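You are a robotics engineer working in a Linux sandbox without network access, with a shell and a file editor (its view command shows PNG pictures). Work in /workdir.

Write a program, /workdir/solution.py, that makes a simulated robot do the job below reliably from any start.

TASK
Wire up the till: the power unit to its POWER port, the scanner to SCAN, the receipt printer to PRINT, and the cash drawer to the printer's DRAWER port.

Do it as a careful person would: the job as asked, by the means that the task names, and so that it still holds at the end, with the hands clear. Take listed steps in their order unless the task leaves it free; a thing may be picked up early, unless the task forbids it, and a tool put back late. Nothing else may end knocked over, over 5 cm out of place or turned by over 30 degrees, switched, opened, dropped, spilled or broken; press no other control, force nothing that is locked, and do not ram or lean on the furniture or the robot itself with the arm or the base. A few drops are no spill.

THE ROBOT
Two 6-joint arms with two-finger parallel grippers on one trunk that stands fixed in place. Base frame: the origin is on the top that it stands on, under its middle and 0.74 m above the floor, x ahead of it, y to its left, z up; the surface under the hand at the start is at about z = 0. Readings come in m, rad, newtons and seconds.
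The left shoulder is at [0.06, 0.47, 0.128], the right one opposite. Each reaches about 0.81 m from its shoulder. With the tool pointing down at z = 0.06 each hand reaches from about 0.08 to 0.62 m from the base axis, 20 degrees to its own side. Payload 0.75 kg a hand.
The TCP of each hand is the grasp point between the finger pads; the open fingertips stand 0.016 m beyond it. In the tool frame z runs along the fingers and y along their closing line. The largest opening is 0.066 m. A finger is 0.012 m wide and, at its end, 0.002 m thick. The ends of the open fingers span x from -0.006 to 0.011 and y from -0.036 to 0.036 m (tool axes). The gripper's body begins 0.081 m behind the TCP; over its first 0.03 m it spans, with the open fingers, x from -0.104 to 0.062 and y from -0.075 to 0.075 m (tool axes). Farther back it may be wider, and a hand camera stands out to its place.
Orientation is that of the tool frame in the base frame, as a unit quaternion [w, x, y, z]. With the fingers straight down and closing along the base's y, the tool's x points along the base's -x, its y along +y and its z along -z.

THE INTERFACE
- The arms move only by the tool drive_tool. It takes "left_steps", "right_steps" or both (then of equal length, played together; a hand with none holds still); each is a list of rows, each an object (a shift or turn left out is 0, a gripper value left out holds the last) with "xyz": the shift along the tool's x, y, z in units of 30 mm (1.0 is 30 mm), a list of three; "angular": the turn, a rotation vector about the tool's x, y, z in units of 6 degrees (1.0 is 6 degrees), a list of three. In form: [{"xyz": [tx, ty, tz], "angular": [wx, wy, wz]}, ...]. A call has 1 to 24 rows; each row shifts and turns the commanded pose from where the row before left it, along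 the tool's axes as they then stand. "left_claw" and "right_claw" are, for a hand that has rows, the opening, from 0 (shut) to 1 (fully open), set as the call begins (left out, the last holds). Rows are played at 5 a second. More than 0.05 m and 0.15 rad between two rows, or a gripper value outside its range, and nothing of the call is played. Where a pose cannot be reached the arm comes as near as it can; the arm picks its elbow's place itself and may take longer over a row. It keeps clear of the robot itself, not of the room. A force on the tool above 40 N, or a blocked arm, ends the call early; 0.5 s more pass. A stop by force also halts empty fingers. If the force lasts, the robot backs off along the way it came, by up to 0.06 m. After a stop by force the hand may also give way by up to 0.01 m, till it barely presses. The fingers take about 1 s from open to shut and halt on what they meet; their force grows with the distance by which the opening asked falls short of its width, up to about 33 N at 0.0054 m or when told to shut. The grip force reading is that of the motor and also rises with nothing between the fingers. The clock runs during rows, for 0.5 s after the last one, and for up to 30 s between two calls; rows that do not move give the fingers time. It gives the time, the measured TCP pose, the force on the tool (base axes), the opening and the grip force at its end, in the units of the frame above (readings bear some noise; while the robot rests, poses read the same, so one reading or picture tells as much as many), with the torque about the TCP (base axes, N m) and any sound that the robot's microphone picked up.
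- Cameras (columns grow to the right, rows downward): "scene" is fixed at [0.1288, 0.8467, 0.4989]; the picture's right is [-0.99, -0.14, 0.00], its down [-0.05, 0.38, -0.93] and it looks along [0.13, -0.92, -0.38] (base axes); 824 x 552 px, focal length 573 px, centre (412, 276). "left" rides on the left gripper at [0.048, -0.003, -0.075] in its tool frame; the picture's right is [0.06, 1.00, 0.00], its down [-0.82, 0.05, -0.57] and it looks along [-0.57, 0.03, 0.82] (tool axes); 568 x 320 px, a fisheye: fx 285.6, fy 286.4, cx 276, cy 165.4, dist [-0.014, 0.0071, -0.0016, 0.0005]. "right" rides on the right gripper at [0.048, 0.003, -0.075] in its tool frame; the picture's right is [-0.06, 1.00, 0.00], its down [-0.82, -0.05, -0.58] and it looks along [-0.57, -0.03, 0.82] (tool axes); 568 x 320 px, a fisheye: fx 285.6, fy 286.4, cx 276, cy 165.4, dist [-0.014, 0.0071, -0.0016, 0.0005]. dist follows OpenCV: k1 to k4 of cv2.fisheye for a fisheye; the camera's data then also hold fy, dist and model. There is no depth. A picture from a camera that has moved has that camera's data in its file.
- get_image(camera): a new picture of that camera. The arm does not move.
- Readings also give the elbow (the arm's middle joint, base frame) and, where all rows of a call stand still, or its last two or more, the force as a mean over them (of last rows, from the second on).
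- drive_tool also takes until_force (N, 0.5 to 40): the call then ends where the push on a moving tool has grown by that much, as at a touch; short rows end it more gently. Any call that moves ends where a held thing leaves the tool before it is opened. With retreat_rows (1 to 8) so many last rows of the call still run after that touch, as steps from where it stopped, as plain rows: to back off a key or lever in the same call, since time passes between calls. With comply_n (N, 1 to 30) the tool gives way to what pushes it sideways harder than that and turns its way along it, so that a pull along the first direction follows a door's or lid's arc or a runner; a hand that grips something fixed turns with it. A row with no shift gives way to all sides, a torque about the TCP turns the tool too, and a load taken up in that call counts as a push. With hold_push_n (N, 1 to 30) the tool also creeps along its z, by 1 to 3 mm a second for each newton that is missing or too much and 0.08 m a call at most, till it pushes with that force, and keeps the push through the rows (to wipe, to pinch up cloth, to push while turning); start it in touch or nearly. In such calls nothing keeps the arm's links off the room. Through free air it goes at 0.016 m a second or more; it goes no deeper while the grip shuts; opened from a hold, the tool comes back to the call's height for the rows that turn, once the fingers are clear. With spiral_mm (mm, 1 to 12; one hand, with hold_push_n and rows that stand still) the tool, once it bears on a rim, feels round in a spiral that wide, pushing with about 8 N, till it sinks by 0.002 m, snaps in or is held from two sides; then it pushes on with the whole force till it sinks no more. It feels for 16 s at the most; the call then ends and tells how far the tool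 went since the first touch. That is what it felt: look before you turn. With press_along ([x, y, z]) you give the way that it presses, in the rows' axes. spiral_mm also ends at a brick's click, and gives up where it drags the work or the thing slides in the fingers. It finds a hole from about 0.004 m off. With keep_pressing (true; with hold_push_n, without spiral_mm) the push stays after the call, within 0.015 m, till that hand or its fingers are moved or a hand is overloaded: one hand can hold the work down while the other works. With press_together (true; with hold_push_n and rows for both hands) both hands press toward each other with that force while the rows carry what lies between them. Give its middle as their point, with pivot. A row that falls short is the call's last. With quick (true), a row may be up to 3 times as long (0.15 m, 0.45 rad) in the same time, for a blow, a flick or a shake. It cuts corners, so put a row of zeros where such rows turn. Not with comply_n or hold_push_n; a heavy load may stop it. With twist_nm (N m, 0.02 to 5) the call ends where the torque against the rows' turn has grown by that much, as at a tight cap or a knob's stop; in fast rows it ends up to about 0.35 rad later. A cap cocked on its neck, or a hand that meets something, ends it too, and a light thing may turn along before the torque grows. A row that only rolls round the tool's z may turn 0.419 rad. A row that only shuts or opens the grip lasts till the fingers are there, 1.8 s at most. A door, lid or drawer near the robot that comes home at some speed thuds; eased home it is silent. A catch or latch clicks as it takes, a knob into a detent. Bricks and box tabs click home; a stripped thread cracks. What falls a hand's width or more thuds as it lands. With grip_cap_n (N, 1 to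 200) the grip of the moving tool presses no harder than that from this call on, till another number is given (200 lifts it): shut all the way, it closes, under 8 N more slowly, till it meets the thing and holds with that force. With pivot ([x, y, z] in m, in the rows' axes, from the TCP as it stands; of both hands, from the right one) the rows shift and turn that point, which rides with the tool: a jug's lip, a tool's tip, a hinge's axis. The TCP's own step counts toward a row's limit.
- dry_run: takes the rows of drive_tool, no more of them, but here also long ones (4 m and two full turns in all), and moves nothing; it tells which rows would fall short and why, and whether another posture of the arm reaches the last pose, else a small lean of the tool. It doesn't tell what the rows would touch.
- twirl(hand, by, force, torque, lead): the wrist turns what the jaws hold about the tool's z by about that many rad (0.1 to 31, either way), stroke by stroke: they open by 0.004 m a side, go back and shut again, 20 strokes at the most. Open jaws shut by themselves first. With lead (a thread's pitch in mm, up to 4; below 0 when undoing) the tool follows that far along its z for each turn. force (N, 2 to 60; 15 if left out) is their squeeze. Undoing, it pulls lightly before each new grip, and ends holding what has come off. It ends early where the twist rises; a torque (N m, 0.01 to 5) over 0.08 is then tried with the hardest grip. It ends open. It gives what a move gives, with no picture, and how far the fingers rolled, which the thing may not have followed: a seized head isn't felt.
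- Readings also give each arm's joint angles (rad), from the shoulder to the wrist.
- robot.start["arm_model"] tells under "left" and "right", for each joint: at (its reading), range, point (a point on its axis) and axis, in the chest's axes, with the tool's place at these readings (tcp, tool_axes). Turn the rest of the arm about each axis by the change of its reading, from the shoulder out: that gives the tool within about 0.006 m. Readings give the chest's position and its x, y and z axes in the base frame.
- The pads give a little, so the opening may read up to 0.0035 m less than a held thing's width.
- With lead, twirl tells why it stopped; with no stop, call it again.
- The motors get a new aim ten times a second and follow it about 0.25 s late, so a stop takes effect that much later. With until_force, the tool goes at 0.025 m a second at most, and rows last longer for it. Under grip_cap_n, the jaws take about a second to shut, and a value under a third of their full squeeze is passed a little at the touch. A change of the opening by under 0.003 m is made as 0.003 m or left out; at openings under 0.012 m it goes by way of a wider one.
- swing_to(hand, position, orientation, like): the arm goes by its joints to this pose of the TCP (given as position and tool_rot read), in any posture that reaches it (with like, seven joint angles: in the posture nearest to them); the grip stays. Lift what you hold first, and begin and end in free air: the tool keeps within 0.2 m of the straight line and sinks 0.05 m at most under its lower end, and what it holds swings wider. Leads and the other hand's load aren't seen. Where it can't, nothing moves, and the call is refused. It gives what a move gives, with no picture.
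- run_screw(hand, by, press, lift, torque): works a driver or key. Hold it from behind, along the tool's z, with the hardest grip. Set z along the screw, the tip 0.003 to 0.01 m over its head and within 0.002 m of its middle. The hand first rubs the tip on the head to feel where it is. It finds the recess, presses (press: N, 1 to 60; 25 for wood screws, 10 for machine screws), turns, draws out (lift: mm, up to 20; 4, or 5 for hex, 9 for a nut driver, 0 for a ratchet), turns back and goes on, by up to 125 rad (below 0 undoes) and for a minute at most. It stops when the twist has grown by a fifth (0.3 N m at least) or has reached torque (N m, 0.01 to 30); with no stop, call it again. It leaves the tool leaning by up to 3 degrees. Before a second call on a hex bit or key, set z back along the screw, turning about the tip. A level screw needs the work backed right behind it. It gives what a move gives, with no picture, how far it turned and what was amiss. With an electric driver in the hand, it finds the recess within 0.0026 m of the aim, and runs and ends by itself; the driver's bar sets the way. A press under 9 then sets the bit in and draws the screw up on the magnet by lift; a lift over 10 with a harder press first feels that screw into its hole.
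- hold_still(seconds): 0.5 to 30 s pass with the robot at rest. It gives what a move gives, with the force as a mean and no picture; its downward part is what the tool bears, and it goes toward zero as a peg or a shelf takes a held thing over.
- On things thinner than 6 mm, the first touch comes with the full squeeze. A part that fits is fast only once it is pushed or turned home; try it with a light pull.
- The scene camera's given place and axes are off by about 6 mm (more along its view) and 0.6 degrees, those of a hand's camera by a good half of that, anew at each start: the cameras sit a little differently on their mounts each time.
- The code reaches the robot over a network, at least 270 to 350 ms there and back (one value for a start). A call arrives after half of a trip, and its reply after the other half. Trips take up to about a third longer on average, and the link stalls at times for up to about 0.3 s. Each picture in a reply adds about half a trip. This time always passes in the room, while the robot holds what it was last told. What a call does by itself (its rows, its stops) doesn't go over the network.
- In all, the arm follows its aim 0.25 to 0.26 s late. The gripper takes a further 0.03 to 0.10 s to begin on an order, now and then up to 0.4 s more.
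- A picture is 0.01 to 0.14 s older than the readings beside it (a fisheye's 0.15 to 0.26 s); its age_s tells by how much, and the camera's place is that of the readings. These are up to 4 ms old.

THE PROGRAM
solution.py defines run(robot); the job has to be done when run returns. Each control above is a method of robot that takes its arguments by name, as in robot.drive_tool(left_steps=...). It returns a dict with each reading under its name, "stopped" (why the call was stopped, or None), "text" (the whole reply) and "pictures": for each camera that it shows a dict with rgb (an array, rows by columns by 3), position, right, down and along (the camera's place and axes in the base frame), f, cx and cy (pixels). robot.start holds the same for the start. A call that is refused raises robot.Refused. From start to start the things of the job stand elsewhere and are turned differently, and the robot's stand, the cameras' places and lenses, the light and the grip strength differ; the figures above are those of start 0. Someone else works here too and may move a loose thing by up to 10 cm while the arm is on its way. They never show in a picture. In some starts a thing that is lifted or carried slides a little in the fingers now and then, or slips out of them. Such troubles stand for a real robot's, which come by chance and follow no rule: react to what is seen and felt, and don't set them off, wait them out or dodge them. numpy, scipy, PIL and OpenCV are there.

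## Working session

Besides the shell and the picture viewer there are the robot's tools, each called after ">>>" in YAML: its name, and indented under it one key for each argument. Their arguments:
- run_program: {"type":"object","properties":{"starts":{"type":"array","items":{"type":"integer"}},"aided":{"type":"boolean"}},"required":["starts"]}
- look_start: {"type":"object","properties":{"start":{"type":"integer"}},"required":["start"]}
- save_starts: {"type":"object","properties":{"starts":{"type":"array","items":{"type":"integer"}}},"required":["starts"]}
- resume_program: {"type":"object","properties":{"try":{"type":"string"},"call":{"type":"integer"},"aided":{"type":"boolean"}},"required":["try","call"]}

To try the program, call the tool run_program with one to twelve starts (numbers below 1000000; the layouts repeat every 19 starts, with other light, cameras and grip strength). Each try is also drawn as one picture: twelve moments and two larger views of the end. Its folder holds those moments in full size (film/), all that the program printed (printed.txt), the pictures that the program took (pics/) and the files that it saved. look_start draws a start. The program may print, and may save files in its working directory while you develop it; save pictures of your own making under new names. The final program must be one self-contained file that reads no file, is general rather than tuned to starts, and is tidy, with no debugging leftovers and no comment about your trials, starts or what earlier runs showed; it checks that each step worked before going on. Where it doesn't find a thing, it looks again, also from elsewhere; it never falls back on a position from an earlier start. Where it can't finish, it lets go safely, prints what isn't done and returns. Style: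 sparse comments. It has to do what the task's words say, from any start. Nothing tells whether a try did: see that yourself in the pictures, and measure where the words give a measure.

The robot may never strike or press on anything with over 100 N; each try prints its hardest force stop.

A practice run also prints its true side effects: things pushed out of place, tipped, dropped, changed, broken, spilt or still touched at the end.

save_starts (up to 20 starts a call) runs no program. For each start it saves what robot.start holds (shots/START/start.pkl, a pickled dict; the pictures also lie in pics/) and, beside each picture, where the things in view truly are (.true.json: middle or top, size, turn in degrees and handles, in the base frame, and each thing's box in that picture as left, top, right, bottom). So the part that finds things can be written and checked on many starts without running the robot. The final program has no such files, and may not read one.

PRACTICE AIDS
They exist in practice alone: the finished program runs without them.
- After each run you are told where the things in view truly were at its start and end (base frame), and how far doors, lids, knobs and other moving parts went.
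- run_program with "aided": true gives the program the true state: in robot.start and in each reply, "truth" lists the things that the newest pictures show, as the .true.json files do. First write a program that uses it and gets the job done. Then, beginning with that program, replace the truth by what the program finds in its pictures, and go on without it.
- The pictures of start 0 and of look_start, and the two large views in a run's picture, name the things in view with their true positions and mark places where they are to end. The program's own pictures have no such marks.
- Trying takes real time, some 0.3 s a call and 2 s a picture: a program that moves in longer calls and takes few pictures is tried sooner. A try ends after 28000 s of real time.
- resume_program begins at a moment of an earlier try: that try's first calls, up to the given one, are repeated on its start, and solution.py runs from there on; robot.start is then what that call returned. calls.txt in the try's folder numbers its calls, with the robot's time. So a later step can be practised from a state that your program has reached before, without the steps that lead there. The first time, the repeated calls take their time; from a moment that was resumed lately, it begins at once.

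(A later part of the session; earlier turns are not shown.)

```bash
cd /workdir && sed -n 620,1200p dev/final_v7.py
```

```text
        azimuth, a = np.arctan2(w[1], w[0]), np.arctan2(r, w[2]) - np.arccos(cosine)
        lift = a - np.arctan2(UPPER_ARM[0], UPPER_ARM[2])
        fore = np.arctan2(r - upper * np.sin(a), w[2] - upper * np.cos(a))
        W = (rot(2, azimuth) @ rot(1, fore)).T @ M[:3, :3]
        return np.array([self.side * azimuth, lift, fore - lift, self.side * np.arctan2(W[1, 2], W[0, 2]),
                         np.arccos(np.clip(W[2, 2], -1, 1)), self.side * np.arctan2(W[2, 1], -W[2, 0])])

    def tool(self, q=None):
        """Where the tool truly is, now or at other joint readings."""
        return self.forward((self.q if q is None else q) + self.errors[:6])

    def camera(self, q, errors):
        return self.forward(q + errors[:6]) @ self.mount @ from_vector(errors[6:])

    def camera_in_tool(self):
        return self.mount @ from_vector(self.errors[6:])

    def rates(self, q):
        """The tool's shift and turn in base axes for each joint."""
        back = frame(self.forward(q)[:3, :3].T)
        return jacobian(lambda v: to_vector(self.forward(v) @ back), q)[1]

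    def sticking(self):
        """How far each joint's aim can run ahead before the joint follows."""
        return np.array([4, 2 + 20 * norm((self.links(self.q)[1] - self.shoulder)[:2]), 7, 2.5, 2.2, 4]) / 1000

    def joints_for(self, M, leeway=0.0):
        """The joint readings that truly put the tool at M, or None."""
        q = self.inverse(M)
        if q is not None:
            q = q - self.errors[:6]
            if np.all(q > JOINT_LOW - leeway) and np.all(q < JOINT_HIGH + leeway):
                return q
        return None

    def numbers(self, M):
        """The arguments of tool_pose for M, with the yaw counted the way the wrist turns."""
        yaw, lean, tilt = Rotation.from_matrix(M[:3, :3] @ np.diag([-1.0, 1, -1])).as_euler('ZXY', degrees=True)
        x, y, _ = apply(M, (0, 0, -HAND)) - self.shoulder
        return np.r_[M[:3, 3], yaw + 360 * round((np.degrees(np.arctan2(y, x)) - yaw) / 360), -tilt, lean]

    def line(self, start, goal, step):
        """Joint readings along a straight move of the tool, or None."""
        a, b = self.numbers(start), self.numbers(goal)
        count = int(max(norm(b[:3] - a[:3]) / step, norm(b[3:] - a[3:]) / (220 * step))) + 1
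        path = [self.joints_for(tool_pose(*n), 0.03) for n in np.linspace(a, b, count + 1)]
        if any(q is None for q in path) or abs(np.diff(path, axis=0)).max() > 0.6:
            return None
        return path[1:]

    def swing(self, a, b):
        """Joint readings evenly between a and b, close enough to be rows."""
        poses = [self.forward(q) for q in np.linspace(a, b, 7)]
        steps = np.array([to_vector(inv(A) @ B) for A, B in zip(poses, poses[1:])])
        count = int(6 * max(norm(steps[:, :3], axis=1).max() / 0.035, norm(steps[:, 3:], axis=1).max() / 0.13)) + 1
        return list(np.linspace(a, b, count + 1)[1:])

    def rows(self, start, path):
        poses = [self.forward(q) for q in [start] + list(path)]
        steps = [to_vector(inv(A) @ B) for A, B in zip(poses, poses[1:])]
        return [{'xyz': list(v[:3] / 0.03), 'angular': list(v[3:] / np.radians(6))} for v in steps]

    def shape(self, q, gap):
        """Balls that cover the arm: centres and radii. The hand's outline comes first."""
        M, wrist, elbow, top = self.links(q + self.errors[:6])
        finger = FINGER + [0, gap / 2, 0]
        hand = apply(M, np.vstack([finger, finger * [1, -1, 1], PALM]))
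        fore = np.vstack([apply(M, [(0, 0, -0.125), (0, 0, -0.165)]), np.linspace(wrist, elbow, 7)])
        across = 0.045 * rot(2, self.side * q[0])[:, 1]
        beam = [top + across, top - across, elbow + across, elbow - across]
        return np.vstack([hand, fore, beam]), np.r_[np.zeros(len(hand)), np.full(len(fore), 0.037), np.full(4, 0.013)]


# ---------------------------------------------------------------- moving and looking
# What stands on the counter, in the row frame (mm): x from, x to, y from, y to, height.
FURNITURE = np.array([
    (0, 130, 270, 350, 82), (0, 100, 153, 237, 80), (14, 90, 163, 227, 171), (25, 80, 160, 230, 182),
    (0, 250, -110, 110, 78), (95, 250, -135, 135, 335),
    (0, 180, -275, -145, 96), (15, 160, -267, -153, 118), (0, 300, -498, -312, 92),
    (65, 400, 345, 700, 330), (-400, 400, 505, 800, 90), (-900, 900, -900, -670, 2000)]) / 1000
MAST_TOP = np.array([-0.27, 0, 0.5])
PARKED = {'left': (0.23, 0.42, 0.24, -20), 'right': (0.30, -0.45, 0.22, 0)}
# Views of the faces for learning an arm's errors: row x and y, height, yaw, tilt, lean.
SURVEY = {
    'left': [(-0.10, -0.06, 0.08, -25, 25, 10), (-0.10, 0, 0.08, 25, 40, 0), (-0.12, 0, 0.10, 65, 25, 0),
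             (-0.09, 0.195, 0.08, 15, 35, -15), (-0.07, 0.29, 0.08, 0, 22, 0), (-0.12, 0.15, 0.10, -65, 25, 0)],
    'right': [(-0.10, -0.03, 0.08, 25, 40, 0), (-0.12, -0.2, 0.10, 65, 25, 0), (-0.08, -0.177, 0.07, 0, 35, 15),
              (-0.06, -0.34, 0.07, 0, 35, 0), (-0.10, -0.243, 0.08, -20, 25, -15), (-0.12, -0.2, 0.10, -65, 25, 0)]}


def off_mast(points):
    """The distance of each point from the axis of the robot's mast."""
    along = np.clip(points @ MAST_TOP / (MAST_TOP @ MAST_TOP), 0, 1)
    return norm(points - np.outer(along, MAST_TOP), axis=1)


class Trouble(Exception):
    """A step did not work."""


class NotFound(Trouble):
    """A search of the whole counter showed nothing."""


class Rig:
    """Both arms in front of the devices: safe moves, pictures, and calibration."""

    def __init__(self, robot):
        self.robot = robot
        self.left, self.right = self.arms = Arm('left', robot.start), Arm('right', robot.start)
        self.row = shift(0.28, 0.075, PORT_HEIGHT)
        self.views = []
        self.whites = {}
        self.seated = {}
        self.snapped = False
        self.bumps = 0

    def other(self, arm):
        return self.left if arm is self.right else self.right

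    def port(self, name):
        return self.row @ shift(y=PORTS[name][0] / 1000)

    def clearance(self, arm, q, gap):
        """The arm's distance from the furniture, the hand's height, and its distance from the robot's body."""
        centres, radii = arm.shape(q, gap)
        x, y, _ = apply(inv(self.row), centres).T[:, :, None]
        plugs = [np.array((-42, 0, PORTS[port][0] - 9, PORTS[port][0] + 9, 40)) / 1000 for port in self.seated]
        x0, x1, y0, y1, top = np.vstack([FURNITURE, *plugs]).T
        out = np.stack([np.maximum(x0 - x, x - x1), np.maximum(y0 - y, y - y1), centres[:, 2:] - top])
        room = (norm(np.maximum(out, 0), axis=0) + np.minimum(out.max(0), 0)).min(1) - radii
        hand = centres[radii == 0]
        base = norm(hand - np.minimum(arm.shoulder, hand * [0, 0, 1] + [9, 9, 0]), axis=1).min() - 0.085
        return np.array([room.min(), hand[:, 2].min(), min(base, (off_mast(centres) - radii).min() - 0.03)])

    def is_furnished(self, place):
        x, y, _ = apply(inv(self.row), place)
        return any(x0 < x < x1 and y0 - 0.02 < y < y1 + 0.02 for x0, x1, y0, y1, _ in FURNITURE)

    def shows_robot(self, pic, place):
        """Whether the mast or an arm's foot is what a picture shows at a place on the counter."""
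        sight = np.linspace(place, pic['camera'][:3, 3], 40)
        return off_mast(sight).min() < 0.04 or any(norm((place - arm.shoulder)[:2]) < 0.105 for arm in self.arms)

    def is_clear(self, arm, path, gap, room, floor):
        return path is not None and all(np.all(self.clearance(arm, q, gap) > (room, floor, 0)) for q in path)

    def is_apart(self, arm, q, other_q):
        """Whether the two arms keep their distance."""
        (a, r), (b, s) = arm.shape(q, 0.027), self.other(arm).shape(other_q, 0.027)
        return (norm(a[:, None] - b, axis=-1) - r[:, None] - s).min() > 0.022

    def accepts(self, arm, path):
        """Whether the robot itself would take this path; it is asked only near its own body."""
        if min(self.clearance(arm, q, OPEN)[2] for q in path) > 0.06:
            return True
        path = arm.swing(arm.aim, path[0]) + list(path)
        path = [path[round(i)] for i in np.linspace(len(path) - 1, 0, min(len(path), 24))[::-1]]
        try:
            return 'fall short' not in self.robot.dry_run(**{arm.name + '_steps': arm.rows(arm.aim, path)})['text']
        except self.robot.Refused:
            return False

    def play(self, arm, aims, gap=None, rest=1, until_force=None):
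        """Sends the arm through these joint aims."""
        aims = [q for a, b in zip([arm.aim] + aims, aims) for q in arm.swing(a, b)] + [(aims or [arm.aim])[-1]] * rest
        for i in range(0, len(aims), 24):
            order = {arm.name + '_steps': arm.rows(arm.aim, aims[i:i + 24])}
            if gap is not None:
                order[arm.name + '_claw'] = gap / OPEN
            if until_force:
                order['until_force'] = until_force
            try:
                reply = self.robot.drive_tool(**order)
            except self.robot.Refused as refusal:
                raise Trouble(f'a move was refused: {refusal}')
            self.snapped |= 'snap' in reply['text']
            band = arm.sticking()
            for q in aims[i:i + 24]:
                arm.slack, arm.aim = np.clip(arm.slack + q - arm.aim, -band, band), q
            for each in self.arms:
                each.read(reply)
            if until_force and 'as was asked' in (reply['stopped'] or ''):
                arm.aim = min(aims, key=lambda q: norm((arm.forward(q) - arm.forward(arm.q))[:3, 3]))
                raise Trouble('something holds the hand back')
            if reply['stopped'] or 'out of reach' in reply['text']:
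                self.bumps += bool(reply['stopped'])
                for each in self.arms if reply['stopped'] else [arm]:
                    each.aim, each.slack = each.q.copy(), np.zeros(6)
                raise Trouble(reply['stopped'] or 'a pose was out of reach')

    def glide(self, arm, goal, step=0.008, until_force=None):
        """A short straight move that allows for the joints' sticking."""
        path = arm.line(arm.tool(), goal, step)
        if path is None:
            raise Trouble('a pose was out of reach')
        change = path[-1] - arm.q
        loosen = (arm.sticking() * np.sign(change) - arm.slack) * np.clip(abs(change) / 0.012, 0, 1)
        self.play(arm, [arm.aim + loosen + q - arm.q for q in path], until_force=until_force)

    def creep(self, arm, step, run_up=0.0):
        """Shifts the aim slowly; a run-up from behind first takes up the joints' sticking."""
        M = arm.forward(arm.aim)
        if run_up:
            poses = [shift(*step) @ shift(-run_up * part) @ M for part in (1, 1, 0.72, 0.5, 0.32, 0.18, 0.09, 0.04, 0)]
        else:
            poses = [shift(*step * part) @ M for part in (0.45, 0.75, 0.92, 1)]
        aims = [arm.inverse(P) for P in poses]
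        if any(q is None for q in aims):
            raise Trouble('a pose was out of reach')
        self.play(arm, aims, rest=0)

    def route(self, arm, goal, gap=OPEN):
        """The legs of a free move to the tool pose `goal`, or None. After a bump it takes wider ways."""
        def escapes(q):
            wide = 0.05 * min(self.bumps, 3)
            found = [(wide, [q])]
            for x, z in ((0, 0.05), (-0.05, 0.05), (0, 0.12), (-0.07, 0.12), (0, 0.2)):
                via = arm.joints_for(shift(x, 0, z) @ arm.tool(q))
                if via is not None and abs(via - q).max() < 1.5:
                    found.append((abs(np.hypot(x, z) - wide), [q, via]))
            return found

        end = arm.joints_for(goal)
        if end is None or not self.is_clear(arm, [end], gap, 0.004, 0.005):
            return None
        least = np.minimum(self.clearance(arm, arm.aim, gap), self.clearance(arm, end, gap)) - 0.002
        least = np.minimum(least, (0.018, 0.05, 0.01))
        hub = arm.joints_for(tool_pose(0.24, -0.14 * arm.side, 0.16, 30 * arm.side, 10))
        parked = arm.joints_for(tool_pose(*PARKED[arm.name]))
        middles = (0, []), (0.3, [hub]), (0.5, [parked]), (0.7, [parked, hub]), (0.7, [hub, parked])
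        choices = [(a + b + c, up + middle + down[::-1])
                   for (a, up), (b, down), (c, middle) in itertools.product(escapes(arm.aim), escapes(end), middles)]
        other, asked = self.other(arm), 0
        for _, stops in sorted(choices, key=lambda choice: choice[0]):
            legs = [arm.swing(a, b) for a, b in zip(stops, stops[1:])]
            path = sum(legs, [])
            if (all(np.all(self.clearance(arm, q, gap) > least) for q in path)
                    and (other.held is None or all(self.is_apart(arm, q, other.q) for q in path))):
                if self.accepts(arm, path):
                    return legs
                asked += 1
                if asked == 3:
                    break
        return None

    def travel(self, arm, goal, gap=OPEN):
        """Parks the other arm, unless it holds a plug, and makes a free move if there is a way."""
        if self.other(arm).held is None:
            self.park(self.other(arm))
        legs = self.route(arm, goal, gap)
        if legs is None:
            return False
        if arm.gap > gap + 0.002:
            self.play(arm, [], gap, rest=3)
        for leg in legs:
            self.play(arm, leg, gap if leg is legs[-1] else None, rest=leg is legs[-1])
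        if arm.gap < gap - 0.002:
            self.play(arm, [], gap, rest=3)
        # The aim is reckoned by adding up rows, which drifts.
        arm.aim = np.clip(arm.aim, arm.q - MOST_LAG, arm.q + MOST_LAG)
        return True

    def park(self, arm):
        goal = tool_pose(*PARKED[arm.name])
        if norm(arm.tool()[:3, 3] - goal[:3, 3]) > 0.04:
            for leg in self.route(arm, goal) or []:
                self.play(arm, leg, rest=0)

    def look(self, arm):
        pic = dict(self.robot.get_image(camera=arm.name)['pictures'][arm.name])
        q = arm.inverse(camera_pose(pic) @ inv(arm.mount))
        pic['q'] = arm.q if q is None else q
        pic['camera'] = arm.camera(pic['q'], arm.errors)
        pic['gray'] = pic['rgb'][..., :2].astype('f4').mean(-1)
        pic['free'] = 1 - finger_mask(pic, arm.camera_in_tool(), arm.gap)
        uv, seen = from_above(pic, np.arange(0.05, self.row[0, 3] - 0.01, 0.005), np.arange(-0.45, 0.45, 0.005), 0)
        counter = sample(pic['rgb'], uv)[seen].astype('f4')
        if len(counter) > 200:
            self.whites[arm] = np.median(counter[counter.sum(1) >= np.median(counter.sum(1))], 0)
        white = self.whites.get(arm, np.percentile(pic['rgb'], 85, axis=(0, 1)))
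        pic['balanced'] = blur(pic['rgb'] * (170 / white).astype('f4'), 0.6)
        return pic

    def learn(self, arm=None, pic=None, fit=None):
        """Adds a view of the faces, and fits the row's place and the arms' errors to all views."""
        if fit:
            spread = 2 * inv(fit[1] + np.diag(np.repeat([0.02, 0.06], 3) ** -2.0))
< truncated lines 289-299 >
... [(v[2:4] - (PORT_HEIGHT, 0)) / (0.0005, 0.005), v[4:] / np.tile(ERROR_SPREAD, 2)]
            return np.concatenate(out)

        v = np.r_[self.row[:3, 3], np.radians(heading(self.row)), self.left.errors, self.right.errors]
        n = 6 * len(self.views)
        for turn in range(6):
            r, J = jacobian(misses, v)
            w = np.ones(len(r))
            if turn > 1:
                w[:n] = np.repeat((1 + (r[:n].reshape(-1, 6) ** 2).sum(1) / 25) ** -0.5, 6)
            v = v - np.linalg.lstsq(J * w[:, None], r * w, rcond=None)[0]
        self.row, errors = unpack(v)
        for each in self.arms:
            each.errors = errors[each]

    def find_eye(self, arm, pics):
        """Measures where the camera sits against the open fingers, which stay dark in all pictures."""
        brightest = np.sort([pic['balanced'].mean(-1) for pic in pics], 0)[-2 if len(pics) > 5 else -1]
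        points, tangents = [], []
        for side in (1, -1):
            corners = finger_outline(side, OPEN)
            for k, span in enumerate(((0.62, 0.97, 14), (0.15, 0.85, 8), (0.04, 0.3, 14))):
                points += list(corners[k] + np.outer(np.linspace(*span), corners[k + 1] - corners[k]))
                tangents += [side * (corners[k + 1] - corners[k])] * span[2]
        points, tangents = np.array(points), np.array(tangents)

        def outline(pic, M):
            return points, *with_normals(pic, M, points, tangents)

        M, _, share = fit_outline(dict(pics[0], balanced=np.dstack([brightest] * 3)), inv(arm.mount),
                                  np.repeat((0.004, 0.002), 3), outline, 'black', (24, 12, 6, 3, 2))
        if share > 0.7:
            arm.eye = to_vector(inv(arm.mount) @ inv(M))[:3]
            self.learn()

    def calibrate(self, arm):
        """Finds the till with this arm's camera, then learns the arm's errors from several views."""
        for y, z, yaw in ((0.08, 0.14, 5), (0.02, 0.12, 0), (0.13, 0.12, 0), (0.05, 0.17, 15), (-0.05, 0.13, 10)):
            if self.travel(arm, tool_pose(0.2, y - 0.04 * arm.side, z, yaw * arm.side, 25)):
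                pic = self.look(arm)
                fit = search_till(pic, pic['camera'])
                if fit and fit[2] >= 18:
                    break
        else:
            raise Trouble('the till was not found')
        self.learn(arm, pic, fit)
        pics = [pic]
        for x, y, z, *angles in SURVEY[arm.name]:
            if self.travel(arm, tool_pose(self.row[0, 3] + x, self.row[1, 3] + y, z, *angles)):
                pics.append(self.look(arm))
                fit = locate_camera(pics[-1], inv(self.row) @ pics[-1]['camera'], 20, (0.02, 0.06))
                if fit and fit[2] >= 14:
                    self.learn(arm, pics[-1], fit)
        self.find_eye(arm, pics)


# ---------------------------------------------------------------- the job
LEADS = (('red', 'OUT', 'POWER'), ('blue', 'SCANNER', 'SCAN'),
         ('black', 'PRINTER', 'PRINT'), ('yellow', 'LOCK', 'DRAWER'))
PINCH = np.array([0.004, 0, 0.011])
TETHER = 0.38
# A cable that resists with more than this (N) is caught on something.
TUG = 16
# A plug whose best grasp costs more than this is first pulled free by its cable.
AWKWARD = 5.5
# Kinds of grasps: the places along the plug, the tilts and the skews, each best first.
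FOR_A_PORT = (-0.003, 0.001, -0.008), (32, 28, 24, 40, 16), (0, 12, -12, 24, -24)
FOR_A_MOVE = (-0.003, 0.007, -0.009), (20, 35, 5, -15), (0, 12, -12, 24, -24, 38, -38)
BY_THE_NOSE = (-0.012,), (30, 22, 40), (0, 12, -12)
PATCH = [v.ravel() for v in np.meshgrid(*[np.linspace(-1, 1, 11)] * 2)]
TOP_LINES = np.array([np.linspace((-0.012, y, 0.007), (0.012, y, 0.007), 25) for y in np.linspace(-0.007, 0.007, 9)])
PIECE = np.outer(np.linspace(-0.007, 0.007, 8), [1, 0, 0])
HOME = {colour: length + 0.001 for colour, length in TIP.items()}


def grasp_pose(plug, along, skew, tilt, lean, gap, height):
    """The tool pinching a lying plug `along` from its middle, with the fingertips `height` over its underside."""
    M = tool_pose(0, 0, 0, heading(plug) + skew, tilt, lean)
    corners = [(x, side * (gap / 2 + 0.001), 0.016) for x in (-0.005, 0.0105) for side in (1, -1)]
    lowest = apply(M, corners)[:, 2].min()
    place = apply(plug, (along, 0, 0))
    z = max(place[2] - LYING, 0) + height - lowest
    M[:3, 3] = *(place - apply(M, PINCH))[:2], z
    return M


# The tool of a hand that takes a plug over, in the plug's frame.
TAKING = shift(z=-LYING) @ grasp_pose(shift(z=LYING), -0.008, 0, 32, 0, 0.027, 0.002)


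def laid_flat(plug, yaw):
    return frame(rot(2, np.radians(yaw)), (*plug[:2, 3], LYING))


def wariness(grasp, tried):
    """The cost of a grasp for being like ones that were tried before."""
    return sum(2 / (1 + norm(to_vector(inv(F) @ grasp) / np.repeat((0.008, 0.2), 3)) ** 2) for F in tried)


def squared(held):
    """A plug's pose in the tool once the pads have lined it up."""
    x, y = held[:3, 0] * [1, 0, 1], (0, np.sign(held[1, 1]), 0)
    x /= norm(x)
    return frame(np.c_[x, y, np.cross(x, y)], held[:3, 3] * [1, 0, 1])


def is_sideways(arm):
    """Whether the fingers hold a plug by its top and underside."""
    return 0.013 < arm.gap < 0.0145


class Job(Rig):

    def __init__(self, robot):
        super().__init__(robot)
        self.pictures = []
        self.home = set()
        self.random = np.random.default_rng(0)
        self.forget()

    def forget(self):
        """Clears the record of grasps, cable pinches and toppled plugs that is kept for the lead at hand."""
        self.tried, self.pinched, self.toppled = [], [], []

    def seat(self, port, colour, depth=None):
        """The pose of a plug whose tip is `depth` inside a port, or fully home."""
        return self.port(port) @ shift((HOME[colour] if depth is None else depth) - TIP[colour] - BODY[0] / 2)

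    # ---- finding

    def scan(self, arm, colour, expected=None):
        """Takes a picture and returns the loose plugs of a colour in it."""
        pic = self.look(arm)
        for port, each in self.seated.items():
            pic['free'] &= 1 - silhouette(pic, self.seat(port, each), 1.25 * BOX)
        plugs = {c: [M for M in find_plugs(pic, c, self.row[0, 3] - 0.003, expected if c == colour else None)
                     if not self.is_furnished(M[:3, 3])] for c in TIP}
        # The robot's own parts and the shadow of a coloured plug can look like a black plug.
        coloured = plugs['red'] + plugs['blue'] + plugs['yellow']
        plugs['black'] = [M for M in plugs['black'] if not self.shows_robot(pic, M[:3, 3])
                          and all(norm((M - P)[:3, 3]) > 0.014 for P in coloured)]
        self.pictures.append(dict(pic, plugs=plugs))
        return plugs[colour]

    def search(self, colour, y, wanted):
        """Looks over the counter, beginning round y, until so many loose plugs of a colour are seen."""
        front, plugs = self.row[0, 3], []
        views = [(front - 0.10, y, 0.22, 0), (front - 0.2, y, 0.22, 0), (front - 0.10, y - 0.15, 0.2, 0),
                 (front - 0.10, y + 0.15, 0.2, 0), (0.1, y, 0.22, 0)]
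        views += [(x, 0.2 * side, 0.2, yaw * side) for side in (np.sign(y), -np.sign(y))
                  for x, yaw in ((0.14, 120), (0.2, 90))]
        views += [(x, across, 0.17, yaw) for across in sorted(np.arange(-0.4, 0.45, 0.16), key=lambda v: abs(v - y))
                  for x, yaw in ((front - 0.08, 90 * np.sign(-across)), (0.16, 0), (front - 0.06, 0))]
        for x, across, z, yaw in views:
            across = np.clip(across, -0.36, 0.36) + self.random.uniform(-0.01, 0.01)
            arms = self.arms if across > 0 else self.arms[::-1]
            arm = next((a for a in arms for tilt, drop in ((0, 0), (0, 0.06), (15, 0.08))
                        if self.travel(a, tool_pose(x, across, z - drop, yaw, tilt))), None)
            if arm:
                for M in self.scan(arm, colour):
                    plugs = [P for P in plugs if norm(P[:3, 3] - M[:3, 3]) > 0.016] + [M]
            if len(plugs) >= wanted:
                break
        return plugs

    def hover(self, arm, place, distances):
        """Brings the camera over a place, facing along it if it can."""
        views = sorted(itertools.product((0, 15, 30, 45), (0, 20, -20, 45, -45, 90, -90), distances),
                       key=lambda view: view[0] / 15 + abs(view[1]) / 25 + abs(view[2] - distances[0]) * 20)
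        return any(self.travel(arm, tool_pose(*place[:3, 3], heading(place) + turn, tilt) @ shift(z=-distance))
                   for tilt, turn, distance in views)

    def inspect(self, arm, colour, plug):
        """Looks at a plug and the cable behind it from close above, and returns the plug's pose."""
        if self.hover(arm, plug @ shift(-0.08), (0.12, 0.15, 0.09)):
            self.scan(arm, colour)
        for turn in (0, 0.7, -0.7):
            if self.hover(arm, plug @ frame(rot(2, turn)), (0.09, 0.12)):
                found = [M for M in self.scan(arm, colour, plug) if norm((M - plug)[:3, 3]) < 0.13]
                if found:
                    return min(found, key=lambda M: norm((M - plug)[:3, 3]))
        self.tried.append(plug)
        raise Trouble('the plug is not where it was seen')

    def sampler(self, measure, unseen=0.1):
        """A function that reads a measure of the latest pictures at points in the room."""
        layers = [(pic, inv(pic['camera']), measure(pic)) for pic in self.pictures[-4:]]

        def read(points):
            values = np.full(len(points), unseen)
            for pic, to_camera, layer in layers:
                uv = project(pic, apply(to_camera, points))[None]
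                seen = sample(pic['free'], uv, cv2.INTER_NEAREST)[0] > 0
                values[seen] = sample(layer, uv)[0, seen]
            return values

        return read

    def crowding(self, plug, colour, whole_lead=False):
        """A function that tells how much of some points is covered by anything but this plug (or its lead)."""
        def others(pic, colours=TIP):
            own = silhouette(pic, plug, 1.15 * BOX, BOX * (1, 0.5, 0.6) - (0.028, 0, 0.001)) | whole_lead
            nose = silhouette(pic, plug, BOX * (0.6, 1, 0.9) + (0.023, 0, 0))
            ignored = {'black': nose, colour: own | nose}
            return np.max([lead_cover(pic, c) * (1 - ignored.get(c, 0)) for c in colours], 0)

        read, neighbours = self.sampler(others), []
        plugged = {c: self.sampler(lambda pic: others(pic, [c]), 0.0) for c in set(self.seated.values()) - {colour}}
        for c, M in [(c, M) for pic in self.pictures[-4:] for c in TIP for M in pic['plugs'][c]]:
            if c != colour or norm(M[:3, 3] - plug[:3, 3]) > 0.016:
                neighbours = [P for P in neighbours if norm(P[:3, 3] - M[:3, 3]) > 0.014] + [M]

        def covered(points):
            values = read(points)
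            for M in neighbours:
                x, y, _ = apply(inv(M), points).T
                values[(abs(x - 0.004) < 0.026) & (abs(y) < 0.009)] = 3
            # A plugged lead hangs in the air before its port, where a finger cannot pass over it.
            for port, c in self.seated.items():
                x, y, _ = (points - self.port(port)[:3, 3]).T
                near = (-0.125 < x) & (x < -0.045) & (abs(y) < -0.5 * x)
                if c != colour and near.any():
                    height = np.interp(x[near], (-0.17, -0.05), (0, PORT_HEIGHT))
                    values[near] += 2 * plugged[c](np.c_[points[near, :2], height])
            return values.mean()

        return covered

    def trace(self, colour, plug):
        """Follows the cable behind a plug: the length up to, and a level frame at, each centimetre of it."""
        read = self.sampler(lambda pic: lead_cover(pic, colour))
        site = frame(rot(2, np.radians(heading(plug))), (*plug[:2, 3], CABLE)) @ shift(-0.03)
        for length in np.arange(0.04, 0.165, 0.01):
            bends = [(site @ frame(rot(2, a)) @ shift(-0.01), a) for a in np.radians(np.arange(-30, 31, 5))]
            site = max(bends, key=lambda bend: read(apply(bend[0], PIECE)).mean() - 0.2 * abs(bend[1]))[0]
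            yield length, site

    def loops_round(self, colour, plug):
        """The plugged leads between whose ports a plug lies, except those that its own lead has to cross."""
        spans = {c: sorted(self.port(p)[1, 3] for p in ports) for c, *ports in LEADS}
        return {c for c, (low, high) in spans.items() if c != colour and c in self.seated.values()
                and low - 0.04 < plug[1, 3] < high and not any(low < y < high for y in spans[colour])}

    def snag(self, colour, plug):
        """How far behind a plug a lead lies across it, or a plugged one that it would hook; 0 if none does."""
        spine = apply(plug, np.linspace((-0.026, 0, 0.005), (0.012, 0, 0.005), 39))
        crossed = self.sampler(lambda pic: other_leads(pic, colour))(spine).max() > 0.8
        readers = [self.sampler(lambda pic: lead_cover(pic, c)) for c in self.loops_round(colour, plug)]
        return max((length for length, site in self.trace(colour, plug) for read in readers
                    if read(apply(site, 1.5 * PIECE + (0.012, 0, 0))).max() > 0.8), default=0.03 * crossed)

    # ---- planning

    def port_path(self, arm, colour, port, held, room=0.004):
        """The arm's joints in front of a port and at it, if it can put a plug in that it holds so."""
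        path = [arm.joints_for(self.seat(port, colour, depth) @ inv(held)) for depth in (-0.022, HOME[colour])]
        if all(q is not None for q in path) and self.is_clear(arm, path, 0.028, room, 0.005):
            return path
        return None

    def carry_legs(self, arm, start, end):
        """The legs of a low move between two tool poses that keeps off the devices, or None."""
        a, b = arm.numbers(start), arm.numbers(end)
        ways = sorted(itertools.product((0.06, 0.09, 0.04, 0.12, 0.02), (0.02, 0.045, 0.07, 0), (0.5, 0, 1)),
                      key=lambda way: abs(way[0] - 0.07) + 2 * (way[1] or 0.1) + 0.05 * abs(way[2] - 0.5))
        asked = 0
        for back, rise, late in ways:
            x, z = self.row[0, 3] - back, max(a[2], b[2]) + rise
            over_a, over_b = np.r_[min(a[0], x), a[1], z, a[3:]], np.r_[min(b[0], x), b[1], z, b[3:]]
            turn = [] if late == 0.5 else [np.r_[over_b[:3], a[3:]] if late else np.r_[over_a[:3], b[3:]]]
            stops, legs = [a, over_a, *turn, over_b, b], []
            for A, B in zip(stops, stops[1:]):
                legs.append(arm.line(tool_pose(*A), tool_pose(*B), 0.014))
                room = 0 if A is a else 0.004 if B is b or not rise else 0.01
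                if not self.is_clear(arm, legs[-1], 0.018, room, -0.002):
                    break
            else:
                if self.accepts(arm, sum(legs, [])):
                    return legs
                asked += 1
                if asked == 4:
                    break
        return None
```

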